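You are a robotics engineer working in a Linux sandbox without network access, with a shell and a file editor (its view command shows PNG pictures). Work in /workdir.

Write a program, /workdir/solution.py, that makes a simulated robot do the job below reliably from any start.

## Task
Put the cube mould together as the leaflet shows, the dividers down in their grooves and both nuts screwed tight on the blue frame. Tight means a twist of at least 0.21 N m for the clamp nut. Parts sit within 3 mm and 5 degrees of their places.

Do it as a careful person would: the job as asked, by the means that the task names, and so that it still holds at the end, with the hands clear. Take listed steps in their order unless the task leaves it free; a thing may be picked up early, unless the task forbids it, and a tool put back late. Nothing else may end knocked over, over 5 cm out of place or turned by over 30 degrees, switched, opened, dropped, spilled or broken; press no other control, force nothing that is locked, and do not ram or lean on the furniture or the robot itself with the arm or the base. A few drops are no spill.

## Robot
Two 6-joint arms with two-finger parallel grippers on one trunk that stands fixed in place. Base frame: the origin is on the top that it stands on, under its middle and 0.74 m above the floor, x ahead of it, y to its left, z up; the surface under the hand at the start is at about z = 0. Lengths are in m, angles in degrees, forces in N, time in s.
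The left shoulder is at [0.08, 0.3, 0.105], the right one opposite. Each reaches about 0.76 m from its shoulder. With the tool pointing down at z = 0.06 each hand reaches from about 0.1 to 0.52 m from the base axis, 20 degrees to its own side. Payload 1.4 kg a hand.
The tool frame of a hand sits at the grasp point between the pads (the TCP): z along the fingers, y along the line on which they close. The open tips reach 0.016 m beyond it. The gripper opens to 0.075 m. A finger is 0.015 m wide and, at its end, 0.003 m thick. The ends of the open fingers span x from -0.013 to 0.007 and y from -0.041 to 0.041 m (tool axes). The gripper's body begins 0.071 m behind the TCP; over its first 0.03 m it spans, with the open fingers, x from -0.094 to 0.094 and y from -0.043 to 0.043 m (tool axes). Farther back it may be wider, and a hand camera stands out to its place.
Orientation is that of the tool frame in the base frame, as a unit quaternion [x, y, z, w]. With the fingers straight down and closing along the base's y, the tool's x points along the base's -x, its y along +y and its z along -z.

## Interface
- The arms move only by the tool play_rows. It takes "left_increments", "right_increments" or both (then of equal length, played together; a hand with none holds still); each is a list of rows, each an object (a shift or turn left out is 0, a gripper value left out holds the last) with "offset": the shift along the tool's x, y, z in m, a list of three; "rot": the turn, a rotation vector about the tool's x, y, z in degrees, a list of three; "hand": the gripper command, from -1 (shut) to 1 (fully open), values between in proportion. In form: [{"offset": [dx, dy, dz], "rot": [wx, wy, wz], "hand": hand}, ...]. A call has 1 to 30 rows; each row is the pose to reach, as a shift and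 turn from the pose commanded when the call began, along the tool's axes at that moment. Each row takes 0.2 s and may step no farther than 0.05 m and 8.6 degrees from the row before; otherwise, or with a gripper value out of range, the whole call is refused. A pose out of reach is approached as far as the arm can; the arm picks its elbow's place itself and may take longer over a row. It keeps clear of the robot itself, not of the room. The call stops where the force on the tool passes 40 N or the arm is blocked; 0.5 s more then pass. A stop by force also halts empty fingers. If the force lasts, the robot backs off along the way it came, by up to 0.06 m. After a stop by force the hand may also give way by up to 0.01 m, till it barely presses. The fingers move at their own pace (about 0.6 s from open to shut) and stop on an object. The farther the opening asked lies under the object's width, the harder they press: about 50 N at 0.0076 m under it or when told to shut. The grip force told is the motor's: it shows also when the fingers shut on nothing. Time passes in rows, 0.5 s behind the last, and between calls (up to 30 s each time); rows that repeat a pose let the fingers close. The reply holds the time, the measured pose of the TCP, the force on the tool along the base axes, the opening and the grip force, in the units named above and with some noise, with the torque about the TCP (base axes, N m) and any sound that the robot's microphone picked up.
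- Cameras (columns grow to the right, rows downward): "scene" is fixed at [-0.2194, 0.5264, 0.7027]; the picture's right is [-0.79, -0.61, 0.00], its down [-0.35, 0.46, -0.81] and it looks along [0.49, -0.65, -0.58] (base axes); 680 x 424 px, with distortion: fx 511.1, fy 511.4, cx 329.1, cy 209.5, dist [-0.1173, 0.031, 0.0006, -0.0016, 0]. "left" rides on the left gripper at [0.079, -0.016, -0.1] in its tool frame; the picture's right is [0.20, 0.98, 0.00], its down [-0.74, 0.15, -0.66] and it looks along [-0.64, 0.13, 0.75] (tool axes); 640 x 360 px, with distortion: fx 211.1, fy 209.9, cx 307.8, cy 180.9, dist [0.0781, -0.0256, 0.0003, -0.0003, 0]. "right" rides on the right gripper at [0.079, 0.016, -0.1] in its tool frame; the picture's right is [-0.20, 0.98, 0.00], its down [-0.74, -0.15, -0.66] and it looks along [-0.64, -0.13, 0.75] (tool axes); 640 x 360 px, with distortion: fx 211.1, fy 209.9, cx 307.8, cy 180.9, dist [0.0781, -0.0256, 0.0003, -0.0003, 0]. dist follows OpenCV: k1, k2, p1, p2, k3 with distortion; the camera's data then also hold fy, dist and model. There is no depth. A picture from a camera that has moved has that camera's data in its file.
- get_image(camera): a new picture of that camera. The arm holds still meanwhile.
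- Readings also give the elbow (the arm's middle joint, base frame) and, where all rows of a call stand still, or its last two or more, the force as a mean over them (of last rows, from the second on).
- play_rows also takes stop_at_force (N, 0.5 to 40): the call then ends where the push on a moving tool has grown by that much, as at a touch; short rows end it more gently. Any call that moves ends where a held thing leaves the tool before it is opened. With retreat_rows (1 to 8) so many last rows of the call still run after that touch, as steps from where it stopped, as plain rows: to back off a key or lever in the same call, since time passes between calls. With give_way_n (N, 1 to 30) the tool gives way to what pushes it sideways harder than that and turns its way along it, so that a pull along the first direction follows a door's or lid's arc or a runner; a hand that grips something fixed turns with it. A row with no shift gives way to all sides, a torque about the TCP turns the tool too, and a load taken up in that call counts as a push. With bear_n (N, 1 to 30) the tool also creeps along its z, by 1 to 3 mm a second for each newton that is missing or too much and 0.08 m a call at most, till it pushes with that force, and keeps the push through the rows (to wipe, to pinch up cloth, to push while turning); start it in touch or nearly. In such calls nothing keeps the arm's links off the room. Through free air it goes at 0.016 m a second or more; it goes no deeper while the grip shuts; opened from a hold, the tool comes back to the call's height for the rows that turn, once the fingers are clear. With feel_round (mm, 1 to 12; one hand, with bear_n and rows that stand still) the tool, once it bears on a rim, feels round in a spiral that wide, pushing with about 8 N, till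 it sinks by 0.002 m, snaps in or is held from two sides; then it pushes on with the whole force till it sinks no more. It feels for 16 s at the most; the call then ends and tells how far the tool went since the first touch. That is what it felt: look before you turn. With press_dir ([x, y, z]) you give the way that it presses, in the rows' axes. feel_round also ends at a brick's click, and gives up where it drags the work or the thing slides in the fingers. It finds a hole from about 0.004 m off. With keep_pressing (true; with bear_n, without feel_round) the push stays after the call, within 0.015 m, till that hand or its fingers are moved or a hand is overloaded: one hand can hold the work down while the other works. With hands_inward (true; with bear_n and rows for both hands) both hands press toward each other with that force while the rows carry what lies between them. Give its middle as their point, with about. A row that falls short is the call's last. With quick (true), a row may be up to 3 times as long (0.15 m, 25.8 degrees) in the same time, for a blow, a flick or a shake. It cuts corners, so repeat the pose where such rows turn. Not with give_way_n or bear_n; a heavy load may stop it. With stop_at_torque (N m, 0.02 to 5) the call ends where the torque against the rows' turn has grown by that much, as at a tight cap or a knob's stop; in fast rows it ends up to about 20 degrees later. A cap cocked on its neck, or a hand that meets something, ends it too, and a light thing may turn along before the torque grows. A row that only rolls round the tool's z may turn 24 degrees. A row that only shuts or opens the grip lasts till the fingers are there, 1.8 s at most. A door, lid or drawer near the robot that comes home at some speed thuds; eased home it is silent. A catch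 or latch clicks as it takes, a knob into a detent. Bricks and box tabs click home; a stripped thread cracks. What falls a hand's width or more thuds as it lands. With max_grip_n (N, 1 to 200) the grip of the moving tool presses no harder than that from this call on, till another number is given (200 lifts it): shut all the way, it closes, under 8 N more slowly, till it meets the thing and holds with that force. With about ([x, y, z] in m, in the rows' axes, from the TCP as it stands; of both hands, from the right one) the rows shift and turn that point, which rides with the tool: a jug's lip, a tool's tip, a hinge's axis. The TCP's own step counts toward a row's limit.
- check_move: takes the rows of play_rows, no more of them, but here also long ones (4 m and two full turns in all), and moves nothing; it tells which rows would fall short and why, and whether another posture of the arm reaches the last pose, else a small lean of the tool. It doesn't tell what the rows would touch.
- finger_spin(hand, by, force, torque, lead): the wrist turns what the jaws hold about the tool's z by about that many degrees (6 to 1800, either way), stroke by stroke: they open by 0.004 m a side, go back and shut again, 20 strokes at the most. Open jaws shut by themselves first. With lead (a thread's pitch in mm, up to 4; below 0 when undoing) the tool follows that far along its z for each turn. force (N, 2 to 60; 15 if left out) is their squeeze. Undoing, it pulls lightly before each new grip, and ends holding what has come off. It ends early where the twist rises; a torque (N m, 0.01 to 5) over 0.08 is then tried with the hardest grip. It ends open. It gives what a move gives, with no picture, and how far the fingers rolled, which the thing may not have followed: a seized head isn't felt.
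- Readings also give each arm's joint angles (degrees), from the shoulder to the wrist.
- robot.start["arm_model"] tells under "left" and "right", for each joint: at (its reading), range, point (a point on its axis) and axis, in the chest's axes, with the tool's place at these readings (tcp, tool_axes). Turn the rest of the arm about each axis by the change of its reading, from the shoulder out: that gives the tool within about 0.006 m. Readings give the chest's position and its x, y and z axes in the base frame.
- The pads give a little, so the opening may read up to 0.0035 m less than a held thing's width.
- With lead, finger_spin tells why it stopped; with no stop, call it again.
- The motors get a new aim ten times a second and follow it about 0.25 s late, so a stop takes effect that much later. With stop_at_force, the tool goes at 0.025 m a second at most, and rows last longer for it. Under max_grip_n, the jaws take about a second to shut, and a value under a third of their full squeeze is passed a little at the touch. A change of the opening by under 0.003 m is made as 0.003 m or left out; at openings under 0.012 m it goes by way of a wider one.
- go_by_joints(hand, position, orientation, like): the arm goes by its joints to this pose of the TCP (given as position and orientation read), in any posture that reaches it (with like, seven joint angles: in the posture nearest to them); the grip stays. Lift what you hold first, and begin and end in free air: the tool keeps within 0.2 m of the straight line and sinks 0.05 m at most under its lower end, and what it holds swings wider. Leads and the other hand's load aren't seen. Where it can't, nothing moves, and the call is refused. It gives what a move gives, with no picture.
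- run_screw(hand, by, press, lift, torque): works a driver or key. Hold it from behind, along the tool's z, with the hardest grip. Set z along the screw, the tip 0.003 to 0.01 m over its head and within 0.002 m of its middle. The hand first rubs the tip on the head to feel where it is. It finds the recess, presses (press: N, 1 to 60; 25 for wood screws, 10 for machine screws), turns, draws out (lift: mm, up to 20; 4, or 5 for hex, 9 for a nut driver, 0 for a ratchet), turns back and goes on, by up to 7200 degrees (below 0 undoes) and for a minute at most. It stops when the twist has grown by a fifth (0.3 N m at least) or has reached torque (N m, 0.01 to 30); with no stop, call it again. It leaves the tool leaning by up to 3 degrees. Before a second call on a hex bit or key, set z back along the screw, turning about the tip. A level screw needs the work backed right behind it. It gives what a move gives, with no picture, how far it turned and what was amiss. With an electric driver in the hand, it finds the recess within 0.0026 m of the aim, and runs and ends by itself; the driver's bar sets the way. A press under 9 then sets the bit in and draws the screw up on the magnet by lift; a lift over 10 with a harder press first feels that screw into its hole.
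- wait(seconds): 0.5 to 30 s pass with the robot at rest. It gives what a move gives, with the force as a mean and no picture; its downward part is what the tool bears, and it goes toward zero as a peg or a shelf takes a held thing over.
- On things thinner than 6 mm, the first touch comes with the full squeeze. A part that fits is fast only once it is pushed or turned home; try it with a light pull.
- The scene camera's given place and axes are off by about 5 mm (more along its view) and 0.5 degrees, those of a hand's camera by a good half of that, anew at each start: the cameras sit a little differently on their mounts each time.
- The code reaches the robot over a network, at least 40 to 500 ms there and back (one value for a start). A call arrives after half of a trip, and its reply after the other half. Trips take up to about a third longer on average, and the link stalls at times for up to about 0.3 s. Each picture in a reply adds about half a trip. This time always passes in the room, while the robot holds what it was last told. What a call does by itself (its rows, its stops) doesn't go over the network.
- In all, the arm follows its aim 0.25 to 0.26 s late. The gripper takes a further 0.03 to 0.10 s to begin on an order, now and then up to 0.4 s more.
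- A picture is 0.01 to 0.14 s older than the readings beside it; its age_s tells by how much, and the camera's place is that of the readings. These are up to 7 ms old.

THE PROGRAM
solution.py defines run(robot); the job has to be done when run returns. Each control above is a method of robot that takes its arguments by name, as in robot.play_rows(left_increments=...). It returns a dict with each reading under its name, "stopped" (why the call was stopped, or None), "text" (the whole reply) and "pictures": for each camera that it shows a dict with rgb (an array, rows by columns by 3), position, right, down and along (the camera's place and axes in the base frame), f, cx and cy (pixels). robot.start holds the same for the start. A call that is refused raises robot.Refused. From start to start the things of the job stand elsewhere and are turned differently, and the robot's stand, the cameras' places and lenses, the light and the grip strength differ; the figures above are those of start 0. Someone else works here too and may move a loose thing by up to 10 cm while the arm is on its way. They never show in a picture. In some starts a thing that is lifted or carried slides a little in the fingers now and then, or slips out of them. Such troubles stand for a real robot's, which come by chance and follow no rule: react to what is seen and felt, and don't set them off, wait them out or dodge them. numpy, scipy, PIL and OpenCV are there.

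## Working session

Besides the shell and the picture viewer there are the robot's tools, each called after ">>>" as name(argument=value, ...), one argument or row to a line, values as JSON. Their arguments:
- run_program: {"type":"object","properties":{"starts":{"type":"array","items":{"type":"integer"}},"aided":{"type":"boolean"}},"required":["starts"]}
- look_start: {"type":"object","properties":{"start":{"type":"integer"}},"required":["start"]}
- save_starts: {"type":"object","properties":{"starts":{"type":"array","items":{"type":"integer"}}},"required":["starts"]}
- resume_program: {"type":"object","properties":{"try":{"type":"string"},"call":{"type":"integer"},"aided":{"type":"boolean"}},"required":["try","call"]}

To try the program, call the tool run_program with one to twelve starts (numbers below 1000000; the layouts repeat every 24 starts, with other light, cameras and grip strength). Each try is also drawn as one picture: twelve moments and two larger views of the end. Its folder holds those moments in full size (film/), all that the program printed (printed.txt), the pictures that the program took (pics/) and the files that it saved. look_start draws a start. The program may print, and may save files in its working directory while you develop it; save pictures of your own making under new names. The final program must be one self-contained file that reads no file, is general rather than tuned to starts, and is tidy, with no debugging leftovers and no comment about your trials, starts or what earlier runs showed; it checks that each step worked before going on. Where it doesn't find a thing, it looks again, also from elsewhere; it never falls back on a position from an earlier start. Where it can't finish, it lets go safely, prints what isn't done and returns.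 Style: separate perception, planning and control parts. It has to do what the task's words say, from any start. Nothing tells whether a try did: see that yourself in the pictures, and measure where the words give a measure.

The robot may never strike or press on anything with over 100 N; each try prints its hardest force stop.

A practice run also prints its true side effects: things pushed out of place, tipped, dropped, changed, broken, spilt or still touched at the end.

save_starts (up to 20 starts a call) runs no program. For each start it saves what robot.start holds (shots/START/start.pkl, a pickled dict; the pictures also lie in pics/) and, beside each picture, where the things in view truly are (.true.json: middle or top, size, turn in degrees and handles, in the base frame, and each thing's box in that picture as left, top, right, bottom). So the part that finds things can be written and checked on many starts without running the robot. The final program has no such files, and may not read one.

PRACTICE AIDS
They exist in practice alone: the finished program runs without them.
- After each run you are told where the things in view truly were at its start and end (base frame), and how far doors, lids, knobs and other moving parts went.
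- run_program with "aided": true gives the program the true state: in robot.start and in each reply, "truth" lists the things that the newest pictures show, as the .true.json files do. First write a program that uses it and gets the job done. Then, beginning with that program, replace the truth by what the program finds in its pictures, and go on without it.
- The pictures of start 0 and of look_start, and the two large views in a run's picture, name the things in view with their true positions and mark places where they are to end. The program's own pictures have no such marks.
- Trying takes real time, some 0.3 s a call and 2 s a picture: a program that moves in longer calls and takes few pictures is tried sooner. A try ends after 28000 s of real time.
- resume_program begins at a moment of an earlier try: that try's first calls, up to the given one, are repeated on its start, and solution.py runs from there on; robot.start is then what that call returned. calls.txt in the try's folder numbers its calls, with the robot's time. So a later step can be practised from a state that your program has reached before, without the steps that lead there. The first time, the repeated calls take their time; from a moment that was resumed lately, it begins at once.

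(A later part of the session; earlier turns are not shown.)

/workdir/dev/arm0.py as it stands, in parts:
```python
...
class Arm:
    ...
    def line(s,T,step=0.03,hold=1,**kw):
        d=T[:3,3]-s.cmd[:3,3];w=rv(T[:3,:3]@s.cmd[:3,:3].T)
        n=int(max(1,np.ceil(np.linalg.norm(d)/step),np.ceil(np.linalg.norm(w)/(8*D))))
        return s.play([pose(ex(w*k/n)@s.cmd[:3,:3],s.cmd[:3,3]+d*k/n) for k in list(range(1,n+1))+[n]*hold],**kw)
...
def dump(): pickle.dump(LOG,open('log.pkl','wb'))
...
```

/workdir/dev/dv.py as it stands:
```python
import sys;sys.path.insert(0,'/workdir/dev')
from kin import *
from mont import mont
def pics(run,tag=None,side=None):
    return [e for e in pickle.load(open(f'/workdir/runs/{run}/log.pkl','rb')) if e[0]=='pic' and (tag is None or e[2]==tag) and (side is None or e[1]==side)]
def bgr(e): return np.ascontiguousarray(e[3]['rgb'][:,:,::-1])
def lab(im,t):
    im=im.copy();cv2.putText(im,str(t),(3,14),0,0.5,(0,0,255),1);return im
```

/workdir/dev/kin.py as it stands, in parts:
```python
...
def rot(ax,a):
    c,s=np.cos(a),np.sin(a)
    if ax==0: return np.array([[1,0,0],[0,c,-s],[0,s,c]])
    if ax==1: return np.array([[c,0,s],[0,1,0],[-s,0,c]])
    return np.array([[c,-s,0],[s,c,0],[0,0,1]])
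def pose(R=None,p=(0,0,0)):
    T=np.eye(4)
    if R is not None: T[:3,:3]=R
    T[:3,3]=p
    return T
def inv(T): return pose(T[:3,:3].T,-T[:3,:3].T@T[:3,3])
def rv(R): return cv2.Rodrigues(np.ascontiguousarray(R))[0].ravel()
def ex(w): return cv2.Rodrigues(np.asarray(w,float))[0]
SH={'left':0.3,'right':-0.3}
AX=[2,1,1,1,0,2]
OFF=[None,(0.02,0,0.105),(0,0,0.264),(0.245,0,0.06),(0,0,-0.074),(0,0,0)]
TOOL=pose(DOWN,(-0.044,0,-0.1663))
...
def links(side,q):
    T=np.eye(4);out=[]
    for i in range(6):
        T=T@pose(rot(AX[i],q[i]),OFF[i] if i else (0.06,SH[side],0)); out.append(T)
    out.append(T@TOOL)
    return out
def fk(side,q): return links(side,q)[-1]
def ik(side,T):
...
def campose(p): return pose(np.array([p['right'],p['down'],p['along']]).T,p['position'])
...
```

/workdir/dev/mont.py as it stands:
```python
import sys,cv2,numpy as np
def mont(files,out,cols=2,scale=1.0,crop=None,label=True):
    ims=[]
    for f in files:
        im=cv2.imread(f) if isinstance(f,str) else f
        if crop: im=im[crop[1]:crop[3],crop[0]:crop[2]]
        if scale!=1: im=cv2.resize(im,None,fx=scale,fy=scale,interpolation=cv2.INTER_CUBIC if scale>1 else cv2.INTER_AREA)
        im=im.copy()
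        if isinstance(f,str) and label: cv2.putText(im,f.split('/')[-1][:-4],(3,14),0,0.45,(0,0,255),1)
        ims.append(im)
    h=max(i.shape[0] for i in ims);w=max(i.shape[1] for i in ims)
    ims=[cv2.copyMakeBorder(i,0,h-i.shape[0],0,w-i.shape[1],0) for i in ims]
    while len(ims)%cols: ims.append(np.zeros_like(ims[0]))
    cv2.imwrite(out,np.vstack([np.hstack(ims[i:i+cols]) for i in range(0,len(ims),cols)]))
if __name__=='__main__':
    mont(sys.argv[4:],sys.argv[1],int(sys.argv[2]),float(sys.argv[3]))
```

View /workdir/pics/m.png

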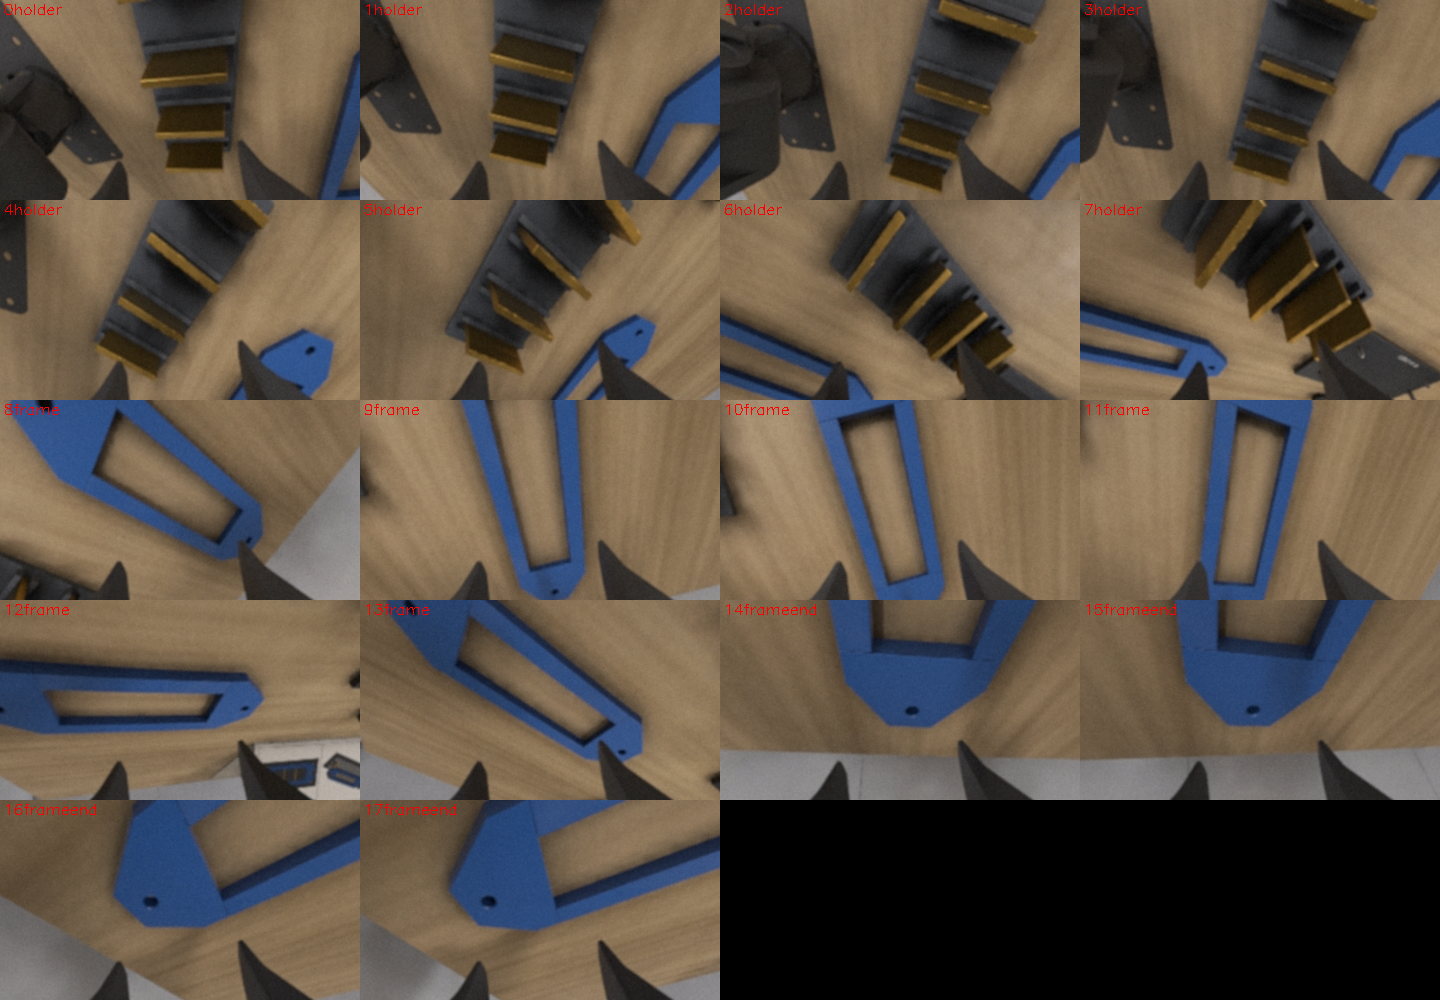

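View /workdir/pics/m2.png

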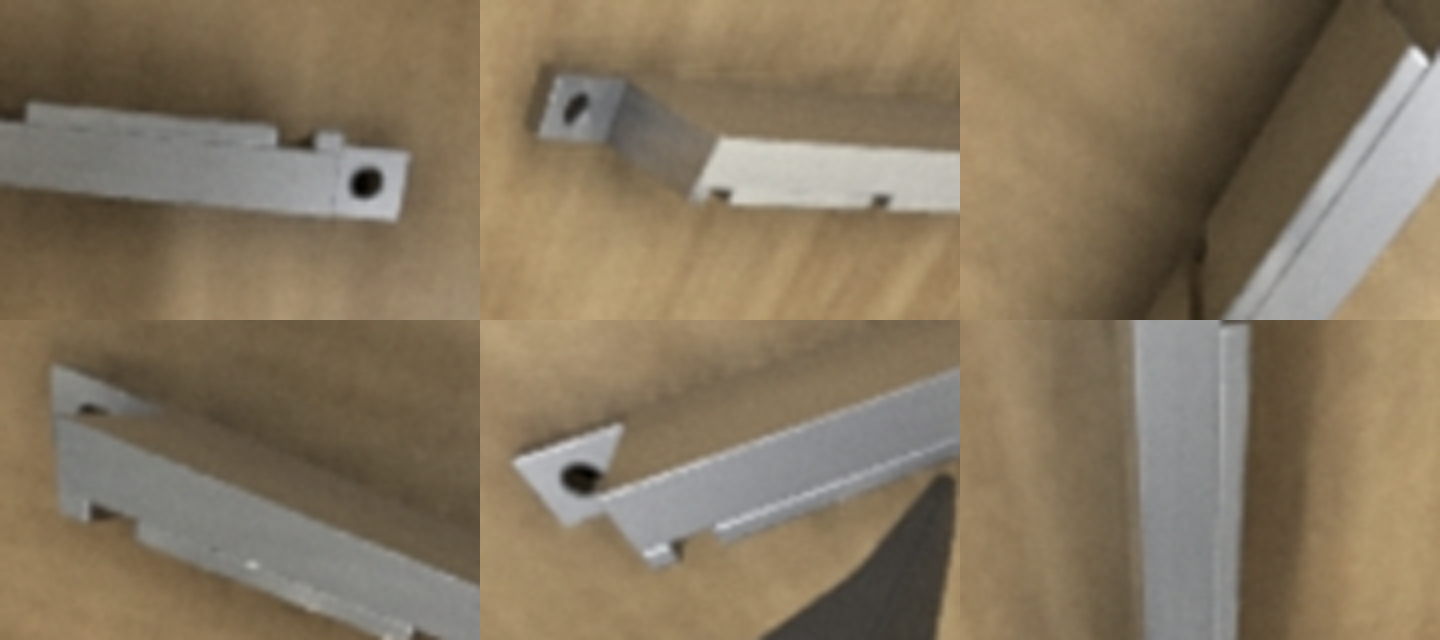

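```bash
cd /workdir; cat > dev/edge.py <<'E'
from dv import *
from scipy.optimize import least_squares
from scipy.ndimage import map_coordinates
class Cam:
    def __init__(s,p):
        s.f=np.array([p['f'],p['fy']]);s.c=np.array([p['cx'],p['cy']]);s.d=np.array(p['dist']);s.T=campose(p);s.rgb=p['rgb'].astype(np.float32);s.h,s.w=s.rgb.shape[:2]
    def proj(s,P):
        z=np.maximum(P[:,2],1e-3);x=P[:,0]/z;y=P[:,1]/z;r=np.minimum(x*x+y*y,3.6);k1,k2,p1,p2,k3=s.d
        g=1+k1*r+k2*r*r
        return np.c_[x*g+2*p1*x*y+p2*(r+2*x*x),y*g+p1*(r+2*y*y)+2*p2*x*y]*s.f+s.c
    def rays(s,uv):
        K=np.array([[s.f[0],0,s.c[0]],[0,s.f[1],s.c[1]],[0,0,1]])
        n=cv2.undistortPointsIter(np.array(uv,float).reshape(-1,1,2),K,s.d,None,None,(3,50,1e-9)).reshape(-1,2)
        return np.c_[n,np.ones(len(n))]
def tf(T,P): return P@T[:3,:3].T+T[:3,3]
def dT(v): return pose(ex(v[3:6]),v[:3])
def prism_edges(poly,z0,z1,step=0.004,vertical=True):
    "samples: P,t,n1,n2 ; poly ccw around material"
    poly=np.array(poly,float);out=[]
    for i in range(len(poly)):
        a,b,c=poly[i],poly[(i+1)%len(poly)],poly[(i+2)%len(poly)]
        L=np.linalg.norm(b-a);t=(b-a)/L;n=np.array([t[1],-t[0],0]);t3=np.r_[t,0]
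        for u in (np.arange(max(1,round(L/step)))+.5)/max(1,round(L/step)):
            p=a+(b-a)*u
            out.append(np.r_[p,z1,t3,0,0,1,n]);out.append(np.r_[p,z0,t3,0,0,-1,n])
    return np.array(out)
def rect(l,w,x=0,y=0): return [(x-l/2,y-w/2),(x+l/2,y-w/2),(x+l/2,y+w/2),(x-l/2,y+w/2)]
def search(F,uv,n,R):
    "strongest rise of F along n within R px"
    s=np.arange(-R-1,R+1.01,0.5);t=np.c_[-n[:,1],n[:,0]]
    prof=0
    for k in(-1,0,1):
        pts=uv[:,None]+n[:,None]*s[None,:,None]+t[:,None]*k
        prof=prof+cv2.remap(F,pts[...,0].astype(np.float32),pts[...,1].astype(np.float32),cv2.INTER_CUBIC,borderMode=cv2.BORDER_REPLICATE)/3
    g=prof[:,2:]-prof[:,:-2];s=s[1:-1]
    k=np.argmax(g[:,1:-1]*(1-0.4*(s[1:-1]/R)**2),1)+1;i=np.arange(len(k))
    a,b,c=g[i,k-1],g[i,k],g[i,k+1]
    ok=(b>=a)&(b>=c)
    return s[k]+0.5*np.clip(0.5*(a-c)/np.minimum(a-2*b+c,-1e-6),-1,1),b*ok
def overlay(cam,pts,k=2,col=(0,0,255)):
    im=cv2.resize(cam.rgb[:,:,::-1].astype(np.uint8),None,fx=k,fy=k,interpolation=cv2.INTER_CUBIC)
    for p in pts:
        if np.all(np.abs(p)<2000): cv2.circle(im,(int(((p[0]+.5)*k-.5)*16),int(((p[1]+.5)*k-.5)*16)),12,col,-1,cv2.LINE_AA,4)
    return im
def ortho(cam,Tco,z,x0,x1,y0,y1,res):
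    X,Y=np.meshgrid(np.arange(x0,x1,res),np.arange(y1,y0,-res))
    P=tf(Tco,np.c_[X.ravel(),Y.ravel(),np.full(X.size,z)]);uv=cam.proj(P).astype(np.float32)
    return cv2.remap(cam.rgb,uv[:,0].reshape(X.shape),uv[:,1].reshape(X.shape),cv2.INTER_CUBIC)
E
cat > /tmp/t.py <<'E'
import sys;sys.path.insert(0,'dev')
from edge import *
P=pics('005_start7')
B=pose(rot(2,-95*D),(0.304,-0.065,0))
E=prism_edges(rect(.274,.116),0,0.008)
ims=[]
for e in P[::4]:
    c=Cam(e[3]);ims.append(overlay(c,c.proj(tf(inv(c.T)@B,E[:,:3])),1)[:260])
mont(ims,'pics/m.png',3,0.7)
Q=pics('006_start7','finger')
mont([bgr(e) for e in Q[0:1]+Q[2:3]+Q[4:5]+Q[6:7]+Q[8:9]+Q[10:11]],'pics/m2.png',3,1,crop=(110,120,530,360))
E
python3 /tmp/t.py
```

```text
(no output)
```

View /workdir/pics/m.png

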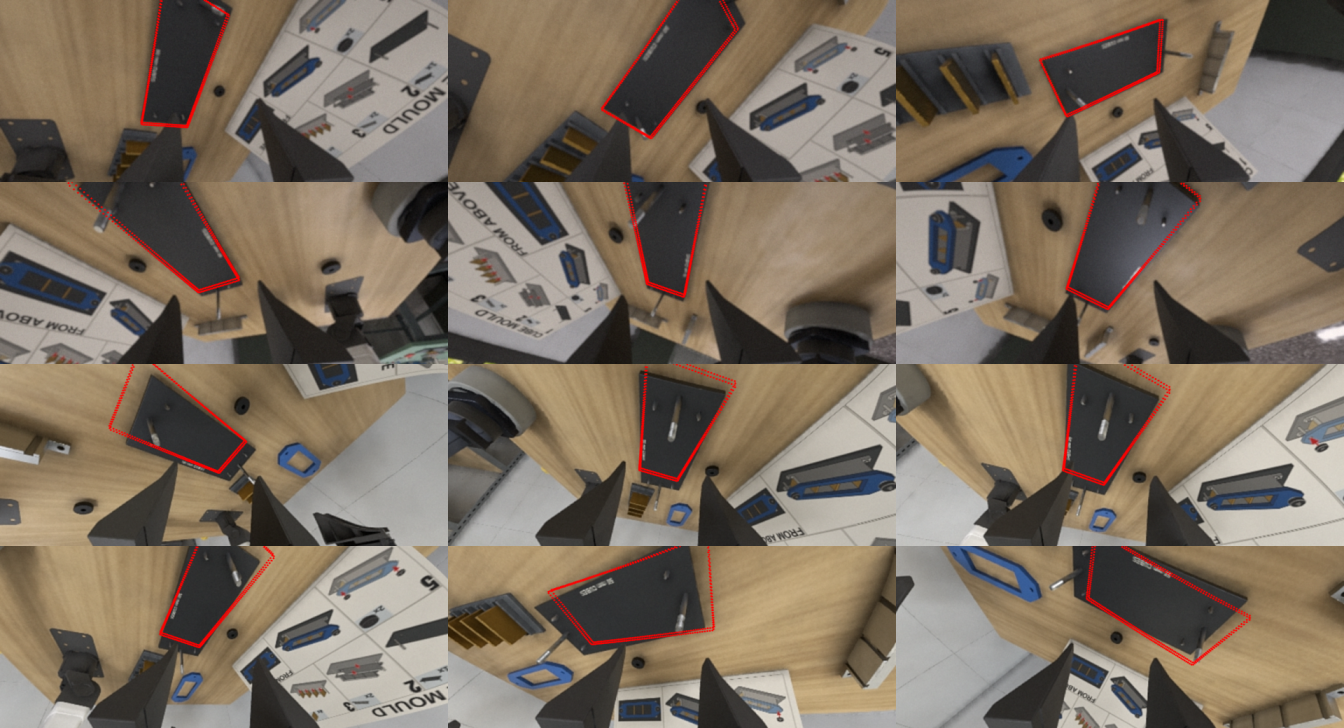

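View /workdir/pics/m2.png

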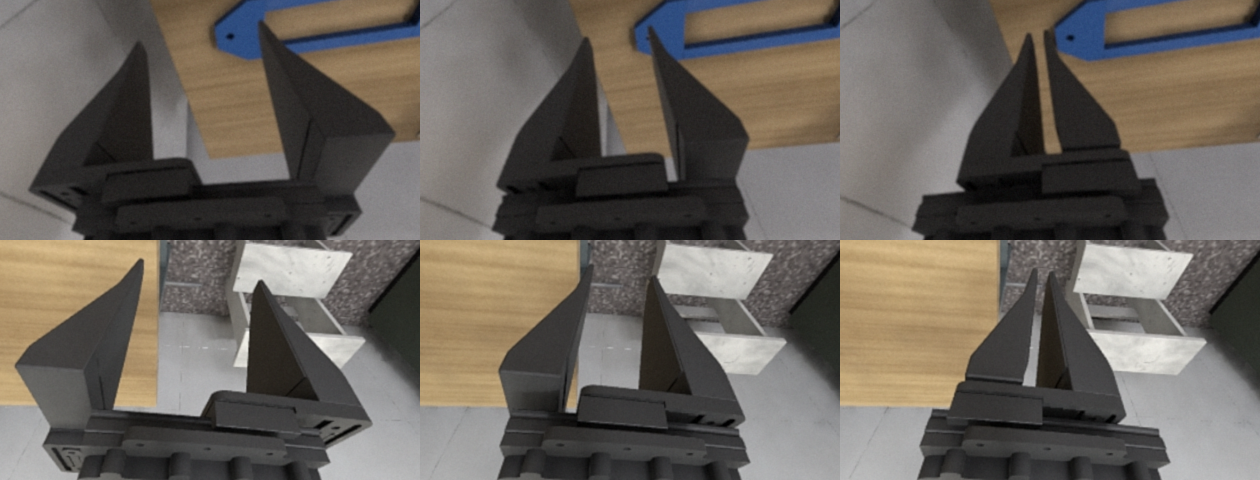

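```bash
cd /workdir; cat >> dev/edge.py <<'E'
def gripmask(side):
    m=np.zeros((360,640),np.uint8)
    if side=='right':
        polys=[[(250,152),(262,165),(268,270),(420,295),(400,290),(362,135),(378,135),(510,245),(490,300),(475,360),(160,360),(138,305),(175,240)]]
    else:
        polys=[[(245,134),(258,140),(230,285),(310,285),(315,265),(350,265),(355,158),(372,155),(440,245),(475,300),(440,360),(150,360),(122,245)]]
    cv2.fillPoly(m,[np.array(p) for p in polys],1)
    return cv2.dilate(m,np.ones((9,9),np.uint8))
def fit_base(cam,side,T0,th=0.008,sched=(24,16,10,6,4,3,2,2)):
    "T0: camera<-base"
    E=prism_edges(rect(.274,.116),0,th);F=cv2.GaussianBlur(cam.rgb[...,0]-0.5*cam.rgb[...,2],(0,0),0.7);gm=gripmask(side);T=T0.copy()
    for R in sched:
        C=inv(T)[:3,3];v=C-E[:,:3]
        f1=(v*E[:,6:9]).sum(1)>0;f2=(v*E[:,9:12]).sum(1)>0
        e=E[f1!=f2];P=tf(T,e[:,:3]);uv=cam.proj(P)
        ok=(uv[:,0]>3)&(uv[:,0]<cam.w-4)&(uv[:,1]>3)&(uv[:,1]<cam.h-4)&(P[:,2]>0.03)
        e,uv=e[ok],uv[ok];ok=gm[uv[:,1].astype(int),uv[:,0].astype(int)]==0;e,uv=e[ok],uv[ok]
        t=cam.proj(tf(T,e[:,:3]+e[:,3:6]*1e-4))-uv;t/=np.linalg.norm(t,axis=1)[:,None];n=np.c_[t[:,1],-t[:,0]]
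        o=cam.proj(tf(T,e[:,:3]+(e[:,6:9]+e[:,9:12])*1e-4))-uv;n*=np.sign((o*n).sum(1))[:,None]
        d,g=search(F,uv,n,R);ok=g>6;e,uv,n,d=e[ok],uv[ok],n[ok],d[ok];tgt=uv+n*d[:,None]
        def res(v): 
            Tn=dT(v)@T0
            return np.r_[((cam.proj(tf(Tn,e[:,:3]))-tgt)*n).sum(1),v[:3]/0.03,v[3:]/0.1]
        d0=T@inv(T0)
        r=least_squares(res,np.r_[d0[:3,3],rv(d0[:3,:3])],loss='cauchy',f_scale=max(0.3,R/6),x_scale=0.01);T=dT(r.x)@T0
    cov=np.linalg.inv(r.jac.T@r.jac)
    return T,r.fun[:-6],e,tgt,n,cov
E
cat > dev/errmodel.py <<'E'
from edge import *
MOUNT={'left':pose(Rot.from_matrix([[0.2046,-0.7377,-0.6433],[0.9788,0.1542,0.1346],[0,-0.6572,0.7537]]).as_matrix(),(0.0787,-0.0166,-0.0998)),
       'right':pose(Rot.from_matrix([[-0.2004,-0.7390,-0.6432],[0.9797,-0.151,-0.1318],[0,-0.6566,0.7543]]).as_matrix(),(0.0787,0.0166,-0.0998))}
if __name__=='__main__':
  P=pics('005_start7')
  B=pose(rot(2,-95*D),(0.304,-0.065,0));out=[]
  for e in P:
    c=Cam(e[3]);T,r,ee,tgt,n,cov=fit_base(c,e[1],inv(c.T)@B)
    C=B@inv(T)
    q=ik(e[1],c.T@inv(MOUNT[e[1]]));qt=ik(e[1],C@inv(MOUNT[e[1]]))
    print(e[1],len(r),'%.2f %.2f'%(np.median(np.abs(r)),np.mean(np.abs(r)<1)),((C-c.T)[:3,3]*1000).round(1),(rv(C[:3,:3]@c.T[:3,:3].T)/D).round(1),(q/D).round(0),((qt-q)/D).round(1))
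    out.append((e[1],q,ee,tgt,n,r,e[3]))
  pickle.dump(out,open('/tmp/fits.pkl','wb'))
E
cd dev; python3 errmodel.py
```

```text
right 119 0.07 1.00 [ -5.8   5.5 -13.8] [-2.8 -1.5 -0.3] [  54.    2.  -10.  -11.  -15. -111.] [ 2.4  0.5  1.1  0.3 -3.5 -1.8]
right 124 0.08 1.00 [ 1.3  5.7 -8.6] [-2.6 -0.4 -0.3] [  59.   -0.    1.   -7.  -17. -106.] [ 1.   2.4 -1.6  1.7 -1.8 -1.2]
right 113 0.09 1.00 [ 0.2  4.8 -8.2] [-2.5 -0.3 -0. ] [ 43.   5.   2.  -9.  -6. -96.] [ 1.2  1.6 -1.   1.  -2.  -1.2]
right 97 0.11 1.00 [ 3.6  4.2 -5.6] [-1.6  0.9 -0.1] [ 12.   2.  17. -33.  31. -61.] [ 0.7  1.3 -0.7  0.4 -1.5 -0.4]
right 120 0.09 1.00 [ 0.5  4.4 -6. ] [-2.   0.1 -0.5] [ 18. -14.  22. -23.  21. -60.] [ 1.2  0.3  0.3 -0.3 -2.2 -1.3]
right 144 0.10 1.00 [-0.5  4.4 -5.2] [-1.3  0.2  0. ] [ -1. -26.  32. -11.  38. -57.] [ 1.5 -0.4  0.8 -1.2 -1.4 -1.7]
right 161 0.08 0.99 [-0.2  4.3 -4.7] [-1.6  0.1 -0.5] [ 10. -20.  19. -10.  28. -45.] [ 1.4 -0.3  0.6 -0.8 -1.9 -1.7]
right 150 0.09 0.99 [-0.3  1.7 -5.9] [-1.8 -0.5 -0.4] [ 30.   1.   8. -22.  19. -23.] [ 0.6  0.2  0.8 -0.6 -2.  -0.6]
right 137 0.14 0.99 [ -9.3   9.9 -11.6] [-1.5 -2.2 -0.2] [  4. -11.  13.  -9.  33.  -9.] [ 3.1 -3.5  4.2 -4.6 -2.2 -3.5]
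right 128 0.10 1.00 [-1.8 -0.  -6.1] [-1.5 -1.2 -0.2] [45.  4. -5. -8.  4.  5.] [ 0.7 -0.5  2.  -1.3 -2.  -0.6]
right 119 0.14 1.00 [-2.   0.9 -4.7] [-1.5 -1.   0.1] [ 37.   5.  -5. -12.  15.   7.] [ 0.9 -0.4  1.5 -1.  -2.  -0.5]
right 141 0.14 1.00 [-2.8 11.1 -4.8] [-1.2 -0.9 -0.3] [-12. -13.  27. -14.  39.  17.] [ 3.  -2.5  2.3 -3.6 -1.1 -4.2]
right 132 0.10 1.00 [ 0.9 -2.7 -5.8] [-1.4 -0.9 -0.1] [ 51. -18.  22. -28.   4.  17.] [ 0.1 -0.2  1.7 -1.  -1.6  0.4]
right 141 0.09 1.00 [ 1.8 -2.3 -3.1] [-1.4 -0.9  0.1] [ 65. -16.  16. -18. -16.  26.] [-0.1 -0.1  1.4 -0.6 -1.2  0.6]
right 119 0.10 1.00 [-5.5  9.1 -6.6] [-2.  -1.9 -0.2] [ 41. -13.   4.  -8.   6.  27.] [ 4.  -0.3  2.2 -2.2 -3.9 -3.2]
right 115 0.10 1.00 [ 1.5 -1.1 -3.6] [-0.8 -0.1  0.1] [23. 14. -8. -8. 23. 35.] [-0.   0.2  0.8 -0.7 -0.8  0.2]
right 141 0.08 1.00 [ 1.8 -7.1 -4.9] [-0.9 -0.6  0.3] [ 54. -38.  36. -30.  -7.  48.] [-1.5 -1.5  2.1 -0.6  0.1  2.2]
right 126 0.09 1.00 [-8.3  3.9 -6.1] [-1.8 -2.6  0.1] [ 77.   4.  -1.  -5. -25.  70.] [ 1.9  0.6  2.5 -1.  -3.  -2. ]
right 129 0.12 1.00 [ 1.5  1.  -3.8] [-1.1 -0.1  0.2] [ 43. -11.   2. -10.   1.  74.] [ 0.2  0.2  1.2 -0.7 -0.8  0.2]
right 129 0.10 1.00 [ 1.2 -2.4 -4.4] [-1.1 -0.4  0.1] [ 50. -30.  28. -29.  -4.  75.] [-0.4 -0.4  1.6 -0.8 -0.6  0.9]
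right 115 0.11 1.00 [ 3.1 -0.6 -4.8] [-0.9  0.2  0.2] [ 41. -13.  20. -24.   6.  82.] [-0.4  0.7  0.8 -0.6 -0.4  0.7]
right 107 0.11 1.00 [ 0.4  3.6 -4.8] [-1.7 -0.4 -0.1] [ 55. -17.  17. -27.  -8.  96.] [ 0.7  0.9  1.  -0.6 -1.5 -0.1]
right 134 0.15 0.99 [-0.5  6.4 -3.6] [-2.2 -0.6  0. ] [ 55.  -2.   5. -21.  -9.  98.] [ 1.1  1.5  0.1  0.  -2.  -0.4]
right 115 0.11 0.99 [ 1.3 11.4 -1.9] [-2.2 -0.1  0. ] [ 38. -29.  27. -16.   7. 107.] [ 3.5  2.2 -0.2 -0.9 -2.7 -2.8]
left 174 0.07 1.00 [ 6.7 -5.4  1.7] [ 4.8 -2.  -2.8] [ -43.    3.   -3.  -23.  -16. -110.] [-0.5  1.9 -1.2  2.1  3.6 -4.2]
left 150 0.07 1.00 [ 5.5 -6.2  2.5] [ 4.8 -2.9 -2.8] [-62.   4.  10. -42.  -1. -96.] [-0.3  1.8 -0.8  1.8  3.2 -4.4]
left 145 0.06 1.00 [-0.6 -8.9  3.7] [ 4.8 -4.2 -3.7] [-83.  16.  -9. -15.  28. -68.] [-1.   0.8  1.4  0.2  4.4 -3.7]
left 161 0.05 1.00 [7.4 2.5 1.8] [ 4.3 -2.7 -3.1] [-43.  -1.   7. -28. -20. -58.] [-1.   0.8  0.1  1.3  3.9 -3.9]
left 174 0.08 1.00 [ 7.1 -2.   2.7] [ 4.1 -2.3 -4. ] [-36.  15. -12. -11. -26. -55.] [-1.8  1.4 -1.2  1.6  4.4 -3.1]
left 152 0.07 1.00 [ 0.6 -5.4  3.8] [ 4.7 -4.  -3.7] [-75.  18. -19.  -9.  21. -51.] [-1.5  0.4  2.   0.   4.7 -3.2]
left 111 0.05 1.00 [ 5.2 -2.9  5.8] [ 5.6 -2.8 -2.9] [-66.   9.   4. -39.  18. -48.] [-0.9  1.6 -0.6  1.5  3.6 -4. ]
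left 133 0.06 1.00 [ 7.3 -1.2  4. ] [ 4.3 -3.2 -3.9] [-65.   6.  -7. -13.   2. -48.] [-1.   0.7  0.6  1.   3.8 -4. ]
left 141 0.07 1.00 [ 7.5 -1.1  2.6] [ 4.4 -2.1 -3.9] [-38.  18. -13. -17. -21. -44.] [-1.6  1.8 -1.8  2.1  4.3 -3.3]
left 137 0.10 1.00 [6.2 0.1 2.2] [ 4.6 -2.4 -3.3] [-38.  13. -13. -16. -21. -41.] [-1.7  1.4 -1.1  1.7  4.5 -3.1]
left 124 0.07 1.00 [8.1 4.5 2.5] [ 5.1 -2.4 -2.5] [-54.  -2.  12. -40.  -1. -29.] [-0.7  1.5 -0.8  1.9  3.5 -4. ]
left 125 0.07 1.00 [4.  0.1 1.9] [ 5.  -3.  -3.5] [-57.  21. -18. -17.   9. -28.] [-1.5  0.8  0.6  0.6  4.6 -3.3]
left 142 0.06 1.00 [-3.7  4.  -6.5] [ 4.5 -4.9 -3.5] [-56.   7. -16. -12.   2. -19.] [-3.4 -2.   5.  -2.1  6.1 -2.4]
left 147 0.08 0.99 [ 4.6  1.7 -0.4] [ 5.  -1.7 -3.8] [-36.   5.  -1. -20. -14.  -7.] [-2.   1.9 -1.8  2.2  4.4 -3.1]
left 165 0.09 1.00 [ 6.   4.2 -6.1] [ 4.3 -3.6 -3.1] [-51.   0.   0. -24. -14.  -6.] [-1.5  0.9  0.4  0.6  4.4 -3.6]
left 163 0.09 1.00 [ 3.   0.6 -5.9] [ 4.2 -2.6 -3.5] [-32.  17.  -9. -22. -33.  -0.] [-1.7  1.7 -1.8  1.9  4.4 -3.3]
left 141 0.09 1.00 [ 4.1  2.3 -3.2] [ 4.9 -1.8 -3.7] [-40.  16.  -9. -21. -11.   7.] [-1.5  2.2 -2.3  2.4  4.3 -3.2]
left 160 0.09 1.00 [ 1.2  1.2 -8.7] [ 4.1 -3.2 -3.5] [-42.  27. -27. -13. -25.  15.] [-1.5  1.7 -1.9  1.9  4.6 -3.3]
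left 160 0.06 1.00 [ 4.3  4.5 -7.9] [ 4.2 -2.9 -4. ] [-56.  25. -27. -10.  -5.  20.] [-1.1  1.8 -1.2  1.5  4.  -3.8]
left 183 0.08 1.00 [  3.4   2.8 -10.5] [ 4.7 -2.9 -2.6] [-44.  -7.   9. -33. -18.  24.] [-1.6  1.7 -0.7  1.3  4.2 -3.7]
left 145 0.09 1.00 [  2.1   3.6 -15.5] [ 4.7 -3.  -2.6] [-51.   5.  -3. -32.  -7.  55.] [-0.8  1.7 -0.9  1.4  3.7 -4.2]
left 130 0.07 1.00 [ -3.   -2.8 -14.8] [ 4.1 -2.7 -3.4] [-34.  16.  -5. -28. -29.  57.] [-1.4  2.  -1.9  1.6  4.1 -3.7]
left 132 0.07 1.00 [  1.5   3.2 -14.9] [ 5.  -2.5 -3. ] [-53.   2.   3. -29.  -0.  67.] [-0.7  2.2 -1.5  1.7  3.7 -4.1]
left 117 0.07 1.00 [ -5.5   0.1 -19.2] [ 4.4 -3.3 -3.1] [-43.   8.   7. -43. -14.  83.] [-1.1  1.2 -0.2  0.5  4.  -4.4]
```

```bash
cd /workdir/dev; cat > errfit.py <<'E'
from errmodel import *
F=pickle.load(open('/tmp/fits.pkl','rb'))
MASS=[0,1.47,0.98,0.47,0.40,0.7]
COM=[(0,0,0),(0,0,0.13),(0.12,0,0.054),(0.0,0,-0.05),(0,0,-0.03),(-0.005,0,-0.07)]
def grav(side,q):
    L=links(side,q);t=np.zeros(6)
    for i in range(6):
        for j in range(i,6):
            t[i]+=np.cross(tf(L[j],np.array([COM[j]]))[0]-L[i][:3,3],[0,0,-9.81*MASS[j]])@L[i][:3,AX[i]]
    return t
data=[]
prev={}
for side,q,e,tgt,n,r,p in F:
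    ok=np.abs(r)<0.6
    dq=q-prev.get(side,q);prev[side]=q
    data.append((side,q,e[ok],tgt[ok],n[ok],Cam(p),grav(side,q),np.sign(dq)))
def model(x,d,opt):
    side,q,e,tgt,n,c,g,sg=d;k=0 if side=='left' else 1
    o=x[5+k*30:5+k*30+30]
    qq=q+o[:6]+(o[12:18]*g if 'c' in opt else 0)+(o[18:24]*sg if 'b' in opt else 0)+(o[24:30]*np.tanh(g/0.05) if 's' in opt else 0)
    C=fk(side,qq)@MOUNT[side]@dT(o[6:12])
    B=pose(rot(2,-95*D+x[2]),(0.304+x[0],-0.065+x[1],0))
    P=e[:,:3].copy();P[P[:,2]>0,2]=0.008+x[3]
    return inv(C)@B,P
sig=np.r_[.0004,.0004,.3*D,.003,.3,np.tile(np.r_[[4*D]*6,[.003]*3,[.3*D]*3,[.3*D,.3*D,.3*D,1*D,1*D,1*D],[.5*D]*12],2)]
for opt in ('','c','cb','cs','cbs'):
    def res(x):
        out=[x/sig*0.5]
        for d in data:
            T,P=model(x,d,opt);out.append(((d[5].proj(tf(T,P))-d[3])*d[4]).sum(1)[::3]-x[4])
        return np.concatenate(out)
    r=least_squares(res,np.zeros(65),x_scale=sig,max_nfev=8);x=r.x
    print(opt,'rms px',r.fun[65:].std(),'base',x[:5])
    for k in(0,1):
        o=x[5+k*30:35+k*30];print('  off',(o[:6]/D).round(2),'mount',(o[6:9]*1e3).round(1),(o[9:12]/D).round(2),'c',(o[12:18]/D).round(2),'b',(o[18:24]/D).round(2),'s',(o[24:]/D).round(2))
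    if opt in('c','cbs'):
      R=[]
      for d in data:
        side,q,e,tgt,n,c,g,sg=d
        T,P=model(x,d,opt)
        rr=least_squares(lambda v:np.r_[((c.proj(tf(dT(v)@T,P))-tgt)*n).sum(1)-x[4],v[:3]/.002*.3,v[3:]/.01*.3],np.zeros(6),x_scale=.01)
        R.append(np.r_[rr.x[:3]*1e3,rr.x[3:]/D,rr.fun[:-6].std()])
      print(np.std(R[:24],0),np.std(R[24:],0),np.mean(R,0))
print(np.array([d[6] for d in data]).round(2)[::6])
E
python3 errfit.py
```

```text
 rms px 0.733843243969694 base [-0.008   0.0013 -0.001   0.0006  0.3402]
  off [-1.05  0.6   0.63  1.22  3.22 -3.65] mount [-2.9  3.7  0.9] [0.62 0.05 0.14] c [-0. -0.  0.  0. -0.  0.] b [ 0.  0.  0.  0. -0.  0.] s [-0.  0.  0. -0. -0.  0.]
  off [ 0.31  0.33  0.49  0.7  -0.27 -0.18] mount [-0.2 -0.6  1.8] [-0.29 -0.15 -0.13] c [0. 0. 0. 0. 0. 0.] b [0. 0. 0. 0. 0. 0.] s [0. 0. 0. 0. 0. 0.]
c rms px 0.7029325959524624 base [-0.0059 -0.0005 -0.0036  0.0009  0.2192]
  off [-1.04  0.8  -1.69  1.87  3.3  -3.9 ] mount [-2.7  0.   4.3] [0.61 0.01 0.11] c [-0.   -0.03  0.21  0.48  0.98 -0.57] b [-0. -0. -0. -0.  0. -0.] s [ 0. -0.  0.  0.  0.  0.]
  off [-0.06  0.18 -2.53  1.48 -0.33  0.06] mount [-0.5 -2.6  3.8] [-0.25 -0.12 -0.09] c [ 0.    0.03  0.4   0.12  0.85 -1.16] b [0. 0. 0. 0. 0. 0.] s [0. 0. 0. 0. 0. 0.]
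[3.6051 4.8842 2.8935 0.8404 0.446  0.464  0.0339] [1.5833 1.8859 0.9    0.3358 0.264  0.2082 0.0187] [-0.1876  1.5804  0.2077  0.2664 -0.0201  0.0929  0.15  ]
cb rms px 0.5395907748775862 base [-0.0053 -0.0013 -0.0046 -0.0005  0.1449]
  off [-1.11  1.61 -3.32  2.24  3.33 -3.84] mount [-3.5 -1.   3.8] [0.43 0.09 0.2 ] c [-0.   -0.03  0.34  0.47  1.11 -0.77] b [-0.17 -0.01  0.02  0.03 -0.04 -0.04] s [ 0.  0. -0.  0.  0.  0.]
  off [-0.2   0.77 -3.66  1.74 -0.31  0.04] mount [-0.4 -3.7  4. ] [-0.35 -0.15 -0.12] c [ 0.    0.02  0.52  0.17  1.29 -0.77] b [-0.14 -0.01 -0.01 -0.02 -0.03  0.04] s [0. 0. 0. 0. 0. 0.]
cs rms px 0.6782808351085393 base [-0.0055  0.001  -0.0021  0.0008  0.273 ]
  off [-0.88  0.6  -1.2   1.8   3.28 -3.96] mount [-2.6  0.3  4. ] [ 0.59 -0.01  0.09] c [ 0.   -0.02  0.16  0.51  0.63  0.  ] b [-0. -0. -0.  0.  0.  0.] s [-0.    0.01 -0.02 -0.02  0.09 -0.07]
  off [ 0.05  0.23 -3.07  1.81 -0.34  0.03] mount [-0.2 -3.4  5.6] [-0.21 -0.18 -0.15] c [ 0.    0.03  0.45  0.27  0.2  -0.13] b [ 0.  0. -0.  0. -0.  0.] s [ 0.    0.   -0.05 -0.21  0.14 -0.49]
cbs rms px 0.5240645887245746 base [-0.0047 -0.0002 -0.0029 -0.0003  0.1982]
  off [-0.96  1.42 -2.8   2.16  3.33 -3.87] mount [-3.4 -0.6  3.6] [0.45 0.08 0.19] c [-0.   -0.02  0.29  0.49  1.11 -0.04] b [-0.16 -0.01  0.02  0.03 -0.03 -0.05] s [-0.    0.02 -0.04 -0.01  0.   -0.14]
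  off [-0.08  0.83 -4.12  1.9  -0.38  0.19] mount [-0.2 -4.5  4.9] [-0.37 -0.18 -0.15] c [ 0.    0.02  0.57  0.26  0.43 -0.1 ] b [-0.16 -0.02 -0.02  0.   -0.03 -0.12] s [ 0.    0.01 -0.06 -0.13  0.18 -0.38]
[3.4396 4.7214 2.6933 0.8022 0.4366 0.4338 0.0334] [1.3991 1.236  0.6784 0.2352 0.2125 0.1529 0.0188] [-0.2582  1.422   0.0807  0.2343 -0.0114  0.1138  0.1503]
[[ 0.    5.49  5.21  0.52  0.12  0.01]
 [ 0.    2.26  5.17  0.26 -0.3   0.02]
 [ 0.    3.    5.65  0.63 -0.03 -0.  ]
 [ 0.    3.59  5.16  0.51  0.02 -0.01]
 [ 0.    6.05  5.58  0.66  0.12  0.02]
 [ 0.    7.18  5.8   0.67 -0.19  0.02]
 [ 0.    6.15  5.18  0.57 -0.03  0.  ]
 [ 0.    8.75  5.19  0.32  0.06 -0.01]]
```

```bash
cd /workdir/dev; cat > errfit.py <<'E'
from errmodel import *
F=pickle.load(open('/tmp/fits.pkl','rb'))
MASS=[0,1.47,0.98,0.47,0.40,0.7]
COM=[(0,0,0),(0,0,0.13),(0.12,0,0.054),(0.0,0,-0.05),(0,0,-0.03),(-0.005,0,-0.07)]
def grav(side,q):
    L=links(side,q);t=np.zeros(6)
    for i in range(6):
        for j in range(i,6):
            t[i]+=np.cross(tf(L[j],np.array([COM[j]]))[0]-L[i][:3,3],[0,0,-9.81*MASS[j]])@L[i][:3,AX[i]]
    return t
data=[];prev={}
B0=pose(rot(2,-95*D),(0.304,-0.065,0))
def geo(e,c,v):
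    P=e[:,:3].copy();P[P[:,2]>0,2]=0.008+v[0];return P
for side,q,e,tgt,n,r,p in F:
    ok=np.abs(r)<0.5;e,tgt,n=e[ok],tgt[ok],n[ok];c=Cam(p)
    dq=q-prev.get(side,q);prev[side]=q
    T0=inv(c.T)@B0
    def f(v,T0):
        uv=c.proj(tf(dT(v[:6])@T0,geo(e,c,v[6:])));uv=(uv-c.c)*(1+v[8])+c.c+v[9:11]
        return ((uv-tgt)*n).sum(1)-v[7]
    r=least_squares(lambda v:f(np.r_[v,np.zeros(5)],T0),np.zeros(6),x_scale=.01);T0=dT(r.x)@T0
    r0=f(np.zeros(11),T0);J=np.array([(f(np.eye(11)[i]*1e-6,T0)-r0)/1e-6 for i in range(11)]).T
    Q,Rr=np.linalg.qr(J);w=1/0.5
    data.append(dict(side=side,q=q,T=T0,A=Rr*w,b=Q.T@r0*w,g=grav(side,q),sg=np.sign(dq)))
def vec(T): return np.r_[T[:3,3],rv(T[:3,:3])]
NP=44
sig1=np.r_[[4*D]*6,[.003]*3,[.3*D]*3,[.3*D,.3*D,.3*D,1*D,1*D,1*D],[.5*D]*12,.3,.01,2,2,[.003]*3,[.5*D]*3,[.002]*4]
def links2(side,q,dl):
    T=np.eye(4)
    for i in range(6):
        o=np.array(OFF[i] if i else (0.06,SH[side],0),float)
        if i in(2,3,4): o=o*(1+dl[i-2]/np.linalg.norm(o))
        T=T@pose(rot(AX[i],q[i]),o)
    return T@TOOL
def run(opt,sj):
    mask=np.r_[np.ones(12),['c' in opt]*6,['b' in opt]*6,['s' in opt]*6,1,['f' in opt]*3,['a' in opt]*6,['l' in opt]*4]
    sig=np.r_[.0004,.0004,.3*D,.003,sig1*mask,sig1*mask]
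    def one(x,d,dq=0):
        o=x[4:4+NP] if d['side']=='left' else x[4+NP:]
        qq=d['q']+o[:6]+o[12:18]*d['g']+o[18:24]*d['sg']+o[24:30]*np.tanh(d['g']/0.05)+dq
        S=pose(None,(0.06,SH[d['side']],0))
        C=S@dT(o[34:40])@inv(S)@links2(d['side'],qq,o[40:44])@MOUNT[d['side']]@dT(o[6:12])
        B=pose(rot(2,-95*D+x[2]),(0.304+x[0],-0.065+x[1],0))
        return d['A']@np.r_[vec(inv(C)@B@inv(d['T'])),x[3],o[30:34]]+d['b']
    x=np.zeros(len(sig));act=np.nonzero(sig)[0]
    for it in range(4):
        H=np.diag(1/sig[act]**2);g=x[act]/sig[act]**2;cost=(x[act]**2/sig[act]**2).sum();dqs=[]
        for d in data:
            r=one(x,d);J=np.array([(one(x+np.eye(len(x))[i]*1e-6,d)-r)/1e-6 for i in act]).T
            G=np.array([(one(x,d,np.eye(6)[i]*1e-6)-r)/1e-6 for i in range(6)]).T*sj*D
            S=np.eye(len(r))+G@G.T;W=np.linalg.inv(S)
            H+=J.T@W@J;g+=J.T@W@r;cost+=r@W@r+np.linalg.slogdet(S)[1];dqs.append(-G.T@W@r*sj)
        x[act]-=np.linalg.solve(H,g)
    print(repr(opt),sj,'cost %.1f'%(cost+np.linalg.slogdet(H*np.outer(sig[act],sig[act]))[1]),'base',x[:4],'dq',np.std(dqs,0))
    for o in(x[4:4+NP],x[4+NP:]):
        s='  off %s mount %s %s edge %.2f'%((o[:6]/D).round(2),(o[6:9]*1e3).round(1),(o[9:12]/D).round(2),o[30])
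        for k,a,b,m in(('c',12,18,1/D),('b',18,24,1/D),('s',24,30,1/D),('f',31,34,1),('a',34,37,1e3),('a',37,40,1/D),('l',40,43,1e3)):
            if k in opt: s+=' %s %s'%(k,(o[a:b]*m).round(3 if k=='f' else 2))
        print(s)
    return np.array(dqs)
for opt in('b','bc','bf','ba','bl','bcsfal'): dqs=run(opt,0.15)
E
python3 errfit.py
```

```text
'b' 0.15 cost 1965.3 base [-0.0003 -0.0011  0.0135  0.001 ] dq [0.1739 0.2123 0.1354 0.1945 0.1301 0.164 ]
  off [-1.08  1.72 -1.74  2.36  4.05 -2.9 ] mount [-3.1 -1.5  3.4] [0.1  0.08 0.17] edge 0.34 b [-0.15  0.02  0.09 -0.03 -0.02 -0.04]
  off [ 0.21  0.38 -1.18  1.79 -1.08  0.72] mount [ 0.2 -6.2  7.6] [-0.51 -0.29 -0.26] edge 0.24 b [-0.14 -0.16 -0.22 -0.15 -0.04  0.16]
'bc' 0.15 cost 1929.5 base [ 0.0001 -0.0007  0.014   0.0009] dq [0.1743 0.1848 0.1189 0.1761 0.1316 0.1621]
  off [-0.98  2.14 -2.06  2.2   4.   -2.96] mount [-3.2 -1.9  3.9] [0.16 0.06 0.16] edge 0.34 c [ 0.   -0.07  0.05  0.51  0.43 -0.24] b [-0.14  0.04  0.04 -0.01  0.   -0.05]
  off [ 0.21  1.22 -2.04  1.56 -1.06  0.8 ] mount [ 0.1 -6.6  7.6] [-0.56 -0.34 -0.31] edge 0.26 c [ 0.   -0.17  0.13  0.65 -0.26 -0.76] b [-0.16 -0.03 -0.19 -0.09 -0.08  0.1 ]
'bf' 0.15 cost 1926.6 base [-0.0003 -0.0011  0.0137  0.0017] dq [0.1704 0.203  0.1343 0.1884 0.1267 0.1539]
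  off [-1.01  1.78 -1.87  2.46  3.91 -2.95] mount [-3.  -1.4  1.7] [0.16 0.   0.11] edge 0.45 b [-0.14  0.02  0.08 -0.04 -0.01 -0.13] f [ 0.008 -0.539 -0.094]
  off [ 0.13  0.41 -1.14  1.72 -0.96  0.75] mount [ 0.3 -5.6  4.7] [-0.52 -0.34 -0.31] edge 0.39 b [-0.14 -0.18 -0.21 -0.12 -0.03  0.21] f [ 0.01  -0.046  0.302]
'ba' 0.15 cost 1712.0 base [-0.0002 -0.      0.0029  0.0016] dq [0.1334 0.1511 0.0807 0.1534 0.0752 0.1162]
  off [-0.69  0.12 -0.51  2.15  3.29 -3.71] mount [-2.6  1.  -0.3] [ 0.11 -0.    0.1 ] edge 0.33 b [-0.11  0.03  0.03 -0.03  0.   -0.04] a [ 4.34 -2.14 -3.27] a [ 0.83 -0.17 -0.01]
  off [-0.56 -0.63  0.51  1.08 -0.16  0.73] mount [-0.4 -0.7  0.2] [-0.53 -0.22 -0.19] edge 0.17 b [-0.16 -0.09 -0.13 -0.05 -0.03  0.05] a [ 5.17  4.42 -4.08] a [-1.02 -0.87 -0.01]
'bl' 0.15 cost 1947.5 base [ 0.     -0.0011  0.0137  0.0009] dq [0.1735 0.2013 0.1282 0.1788 0.1324 0.1632]
  off [-1.02  1.35 -0.77  1.8   4.02 -2.94] mount [-3.1 -2.   3.8] [0.09 0.06 0.16] edge 0.33 b [-0.15  0.02  0.05 -0.03 -0.03 -0.05] l [ 0.77  2.   -1.88]
  off [ 0.15  0.25 -0.21  0.97 -1.06  0.78] mount [ 0.  -6.6  7.9] [-0.5  -0.28 -0.25] edge 0.25 b [-0.14 -0.13 -0.19 -0.1  -0.05  0.16] l [-2.02  1.14 -5.97]
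'bcsfal' 0.15 cost 1701.8 base [-0.0002 -0.0001  0.0043  0.0015] dq [0.1283 0.1427 0.0722 0.1503 0.0751 0.1178]
  off [-0.72  0.08  0.01  1.8   3.27 -3.63] mount [-2.5  0.4  0.4] [ 0.29 -0.09  0.02] edge 0.34 c [ 0.    0.02 -0.03  0.35 -0.06 -0.  ] b [-0.12  0.01  0.   -0.02 -0.02 -0.08] s [ 0.    0.    0.    0.03  0.11 -0.02] f [ 0.002 -0.487 -0.607] a [ 4.72 -2.43 -2.45] a [ 0.57 -0.32 -0.01] l [ 0.19  0.88 -0.09]
  off [-0.55 -0.25 -0.11  0.65 -0.38  0.93] mount [-0.2  2.  -1.1] [-0.22 -0.2  -0.17] edge 0.14 c [ 0.   -0.05  0.04 -0.08 -1.4  -0.1 ] b [-0.18 -0.09 -0.12 -0.05 -0.05 -0.06] s [ 0.   -0.   -0.    0.31  0.12 -0.41] f [-0.004  0.035 -1.602] a [ 5.58  6.33 -4.55] a [-1.16 -0.45 -0.01] l [-3.62 -4.5  -0.89]
```

```bash
cd /workdir/dev; cat > geo1.py <<'E'
from errmodel import *
P=pics('005_start7')
B=pose(rot(2,-95*D),(0.304,-0.065,0));out=[]
for e in P:
    c=Cam(e[3]);T,r,ee,tgt,n,cov=fit_base(c,e[1],inv(c.T)@B,th=0.010)
    out.append((e[1],c,T))
pickle.dump(out,open('/tmp/basefits.pkl','wb'))
def board(c,T,x,y,z0,z1,hw,res):
    C=inv(T)[:3,3];d=np.array([x,y])-C[:2];d/=np.linalg.norm(d);s=np.array([d[1],-d[0]])
    U,Z=np.meshgrid(np.arange(-hw,hw,res),np.arange(z1,z0,-res))
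    uv=c.proj(tf(T,np.c_[x+U.ravel()*s[0],y+U.ravel()*s[1],Z.ravel()])).astype(np.float32)
    im=cv2.remap(c.rgb,uv[:,0].reshape(U.shape),uv[:,1].reshape(U.shape),cv2.INTER_CUBIC)[:,:,::-1].clip(0,255)
    im=(255*(im/255)**0.7).astype(np.uint8)
    for z in np.arange(0,z1,0.005): cv2.line(im,(0,int((z1-z)/res)),(4 if round(z*1000)%10 else 9,int((z1-z)/res)),(0,0,255),1)
    for u in(-.005,0,.005): cv2.line(im,(int((u+hw)/res),0),(int((u+hw)/res),8),(0,0,255),1);cv2.line(im,(int((u+hw)/res),im.shape[0]-8),(int((u+hw)/res),im.shape[0]),(0,0,255),1)
    return im
def best(x,y,z,n):
    L=[]
    for side,c,T in out:
        Pc=tf(T,np.array([[x,y,z]]));uv=c.proj(Pc)[0];C=inv(T)[:3,3];v=C-[x,y,z]
        if 10<uv[0]<630 and 10<uv[1]<340 and not gripmask(side)[int(uv[1]),int(uv[0])]: L.append((np.linalg.norm(v)/np.hypot(*v[:2])*np.linalg.norm(v)*(1 if side=='left' else 1.3),len(L),c,T))
    return [(c,T) for _,_,c,T in sorted(L)[:n]]
ims=[]
for sx in(1,-1):
    for c,T in best(sx*.12,0,.08,4): ims.append(board(c,T,sx*.12,0,0,.105,.012,.00015))
mont(ims,'../pics/m.png',8)
ims=[]
for sx in(1,-1):
  for sy in (1,-1):
    for c,T in best(sx*.104,sy*.033,.02,4): ims.append(board(c,T,sx*.104,sy*.033,0,.035,.012,.00015))
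mont(ims,'../pics/m2.png',8)
E
python3 geo1.py; cd ..; python3 -c "
import cv2,numpy as np
a=cv2.imread('pics/m.png');b=cv2.imread('pics/m2.png');cv2.imwrite('pics/m.png',np.vstack([a,b]))"
```

```text
(no output)
```

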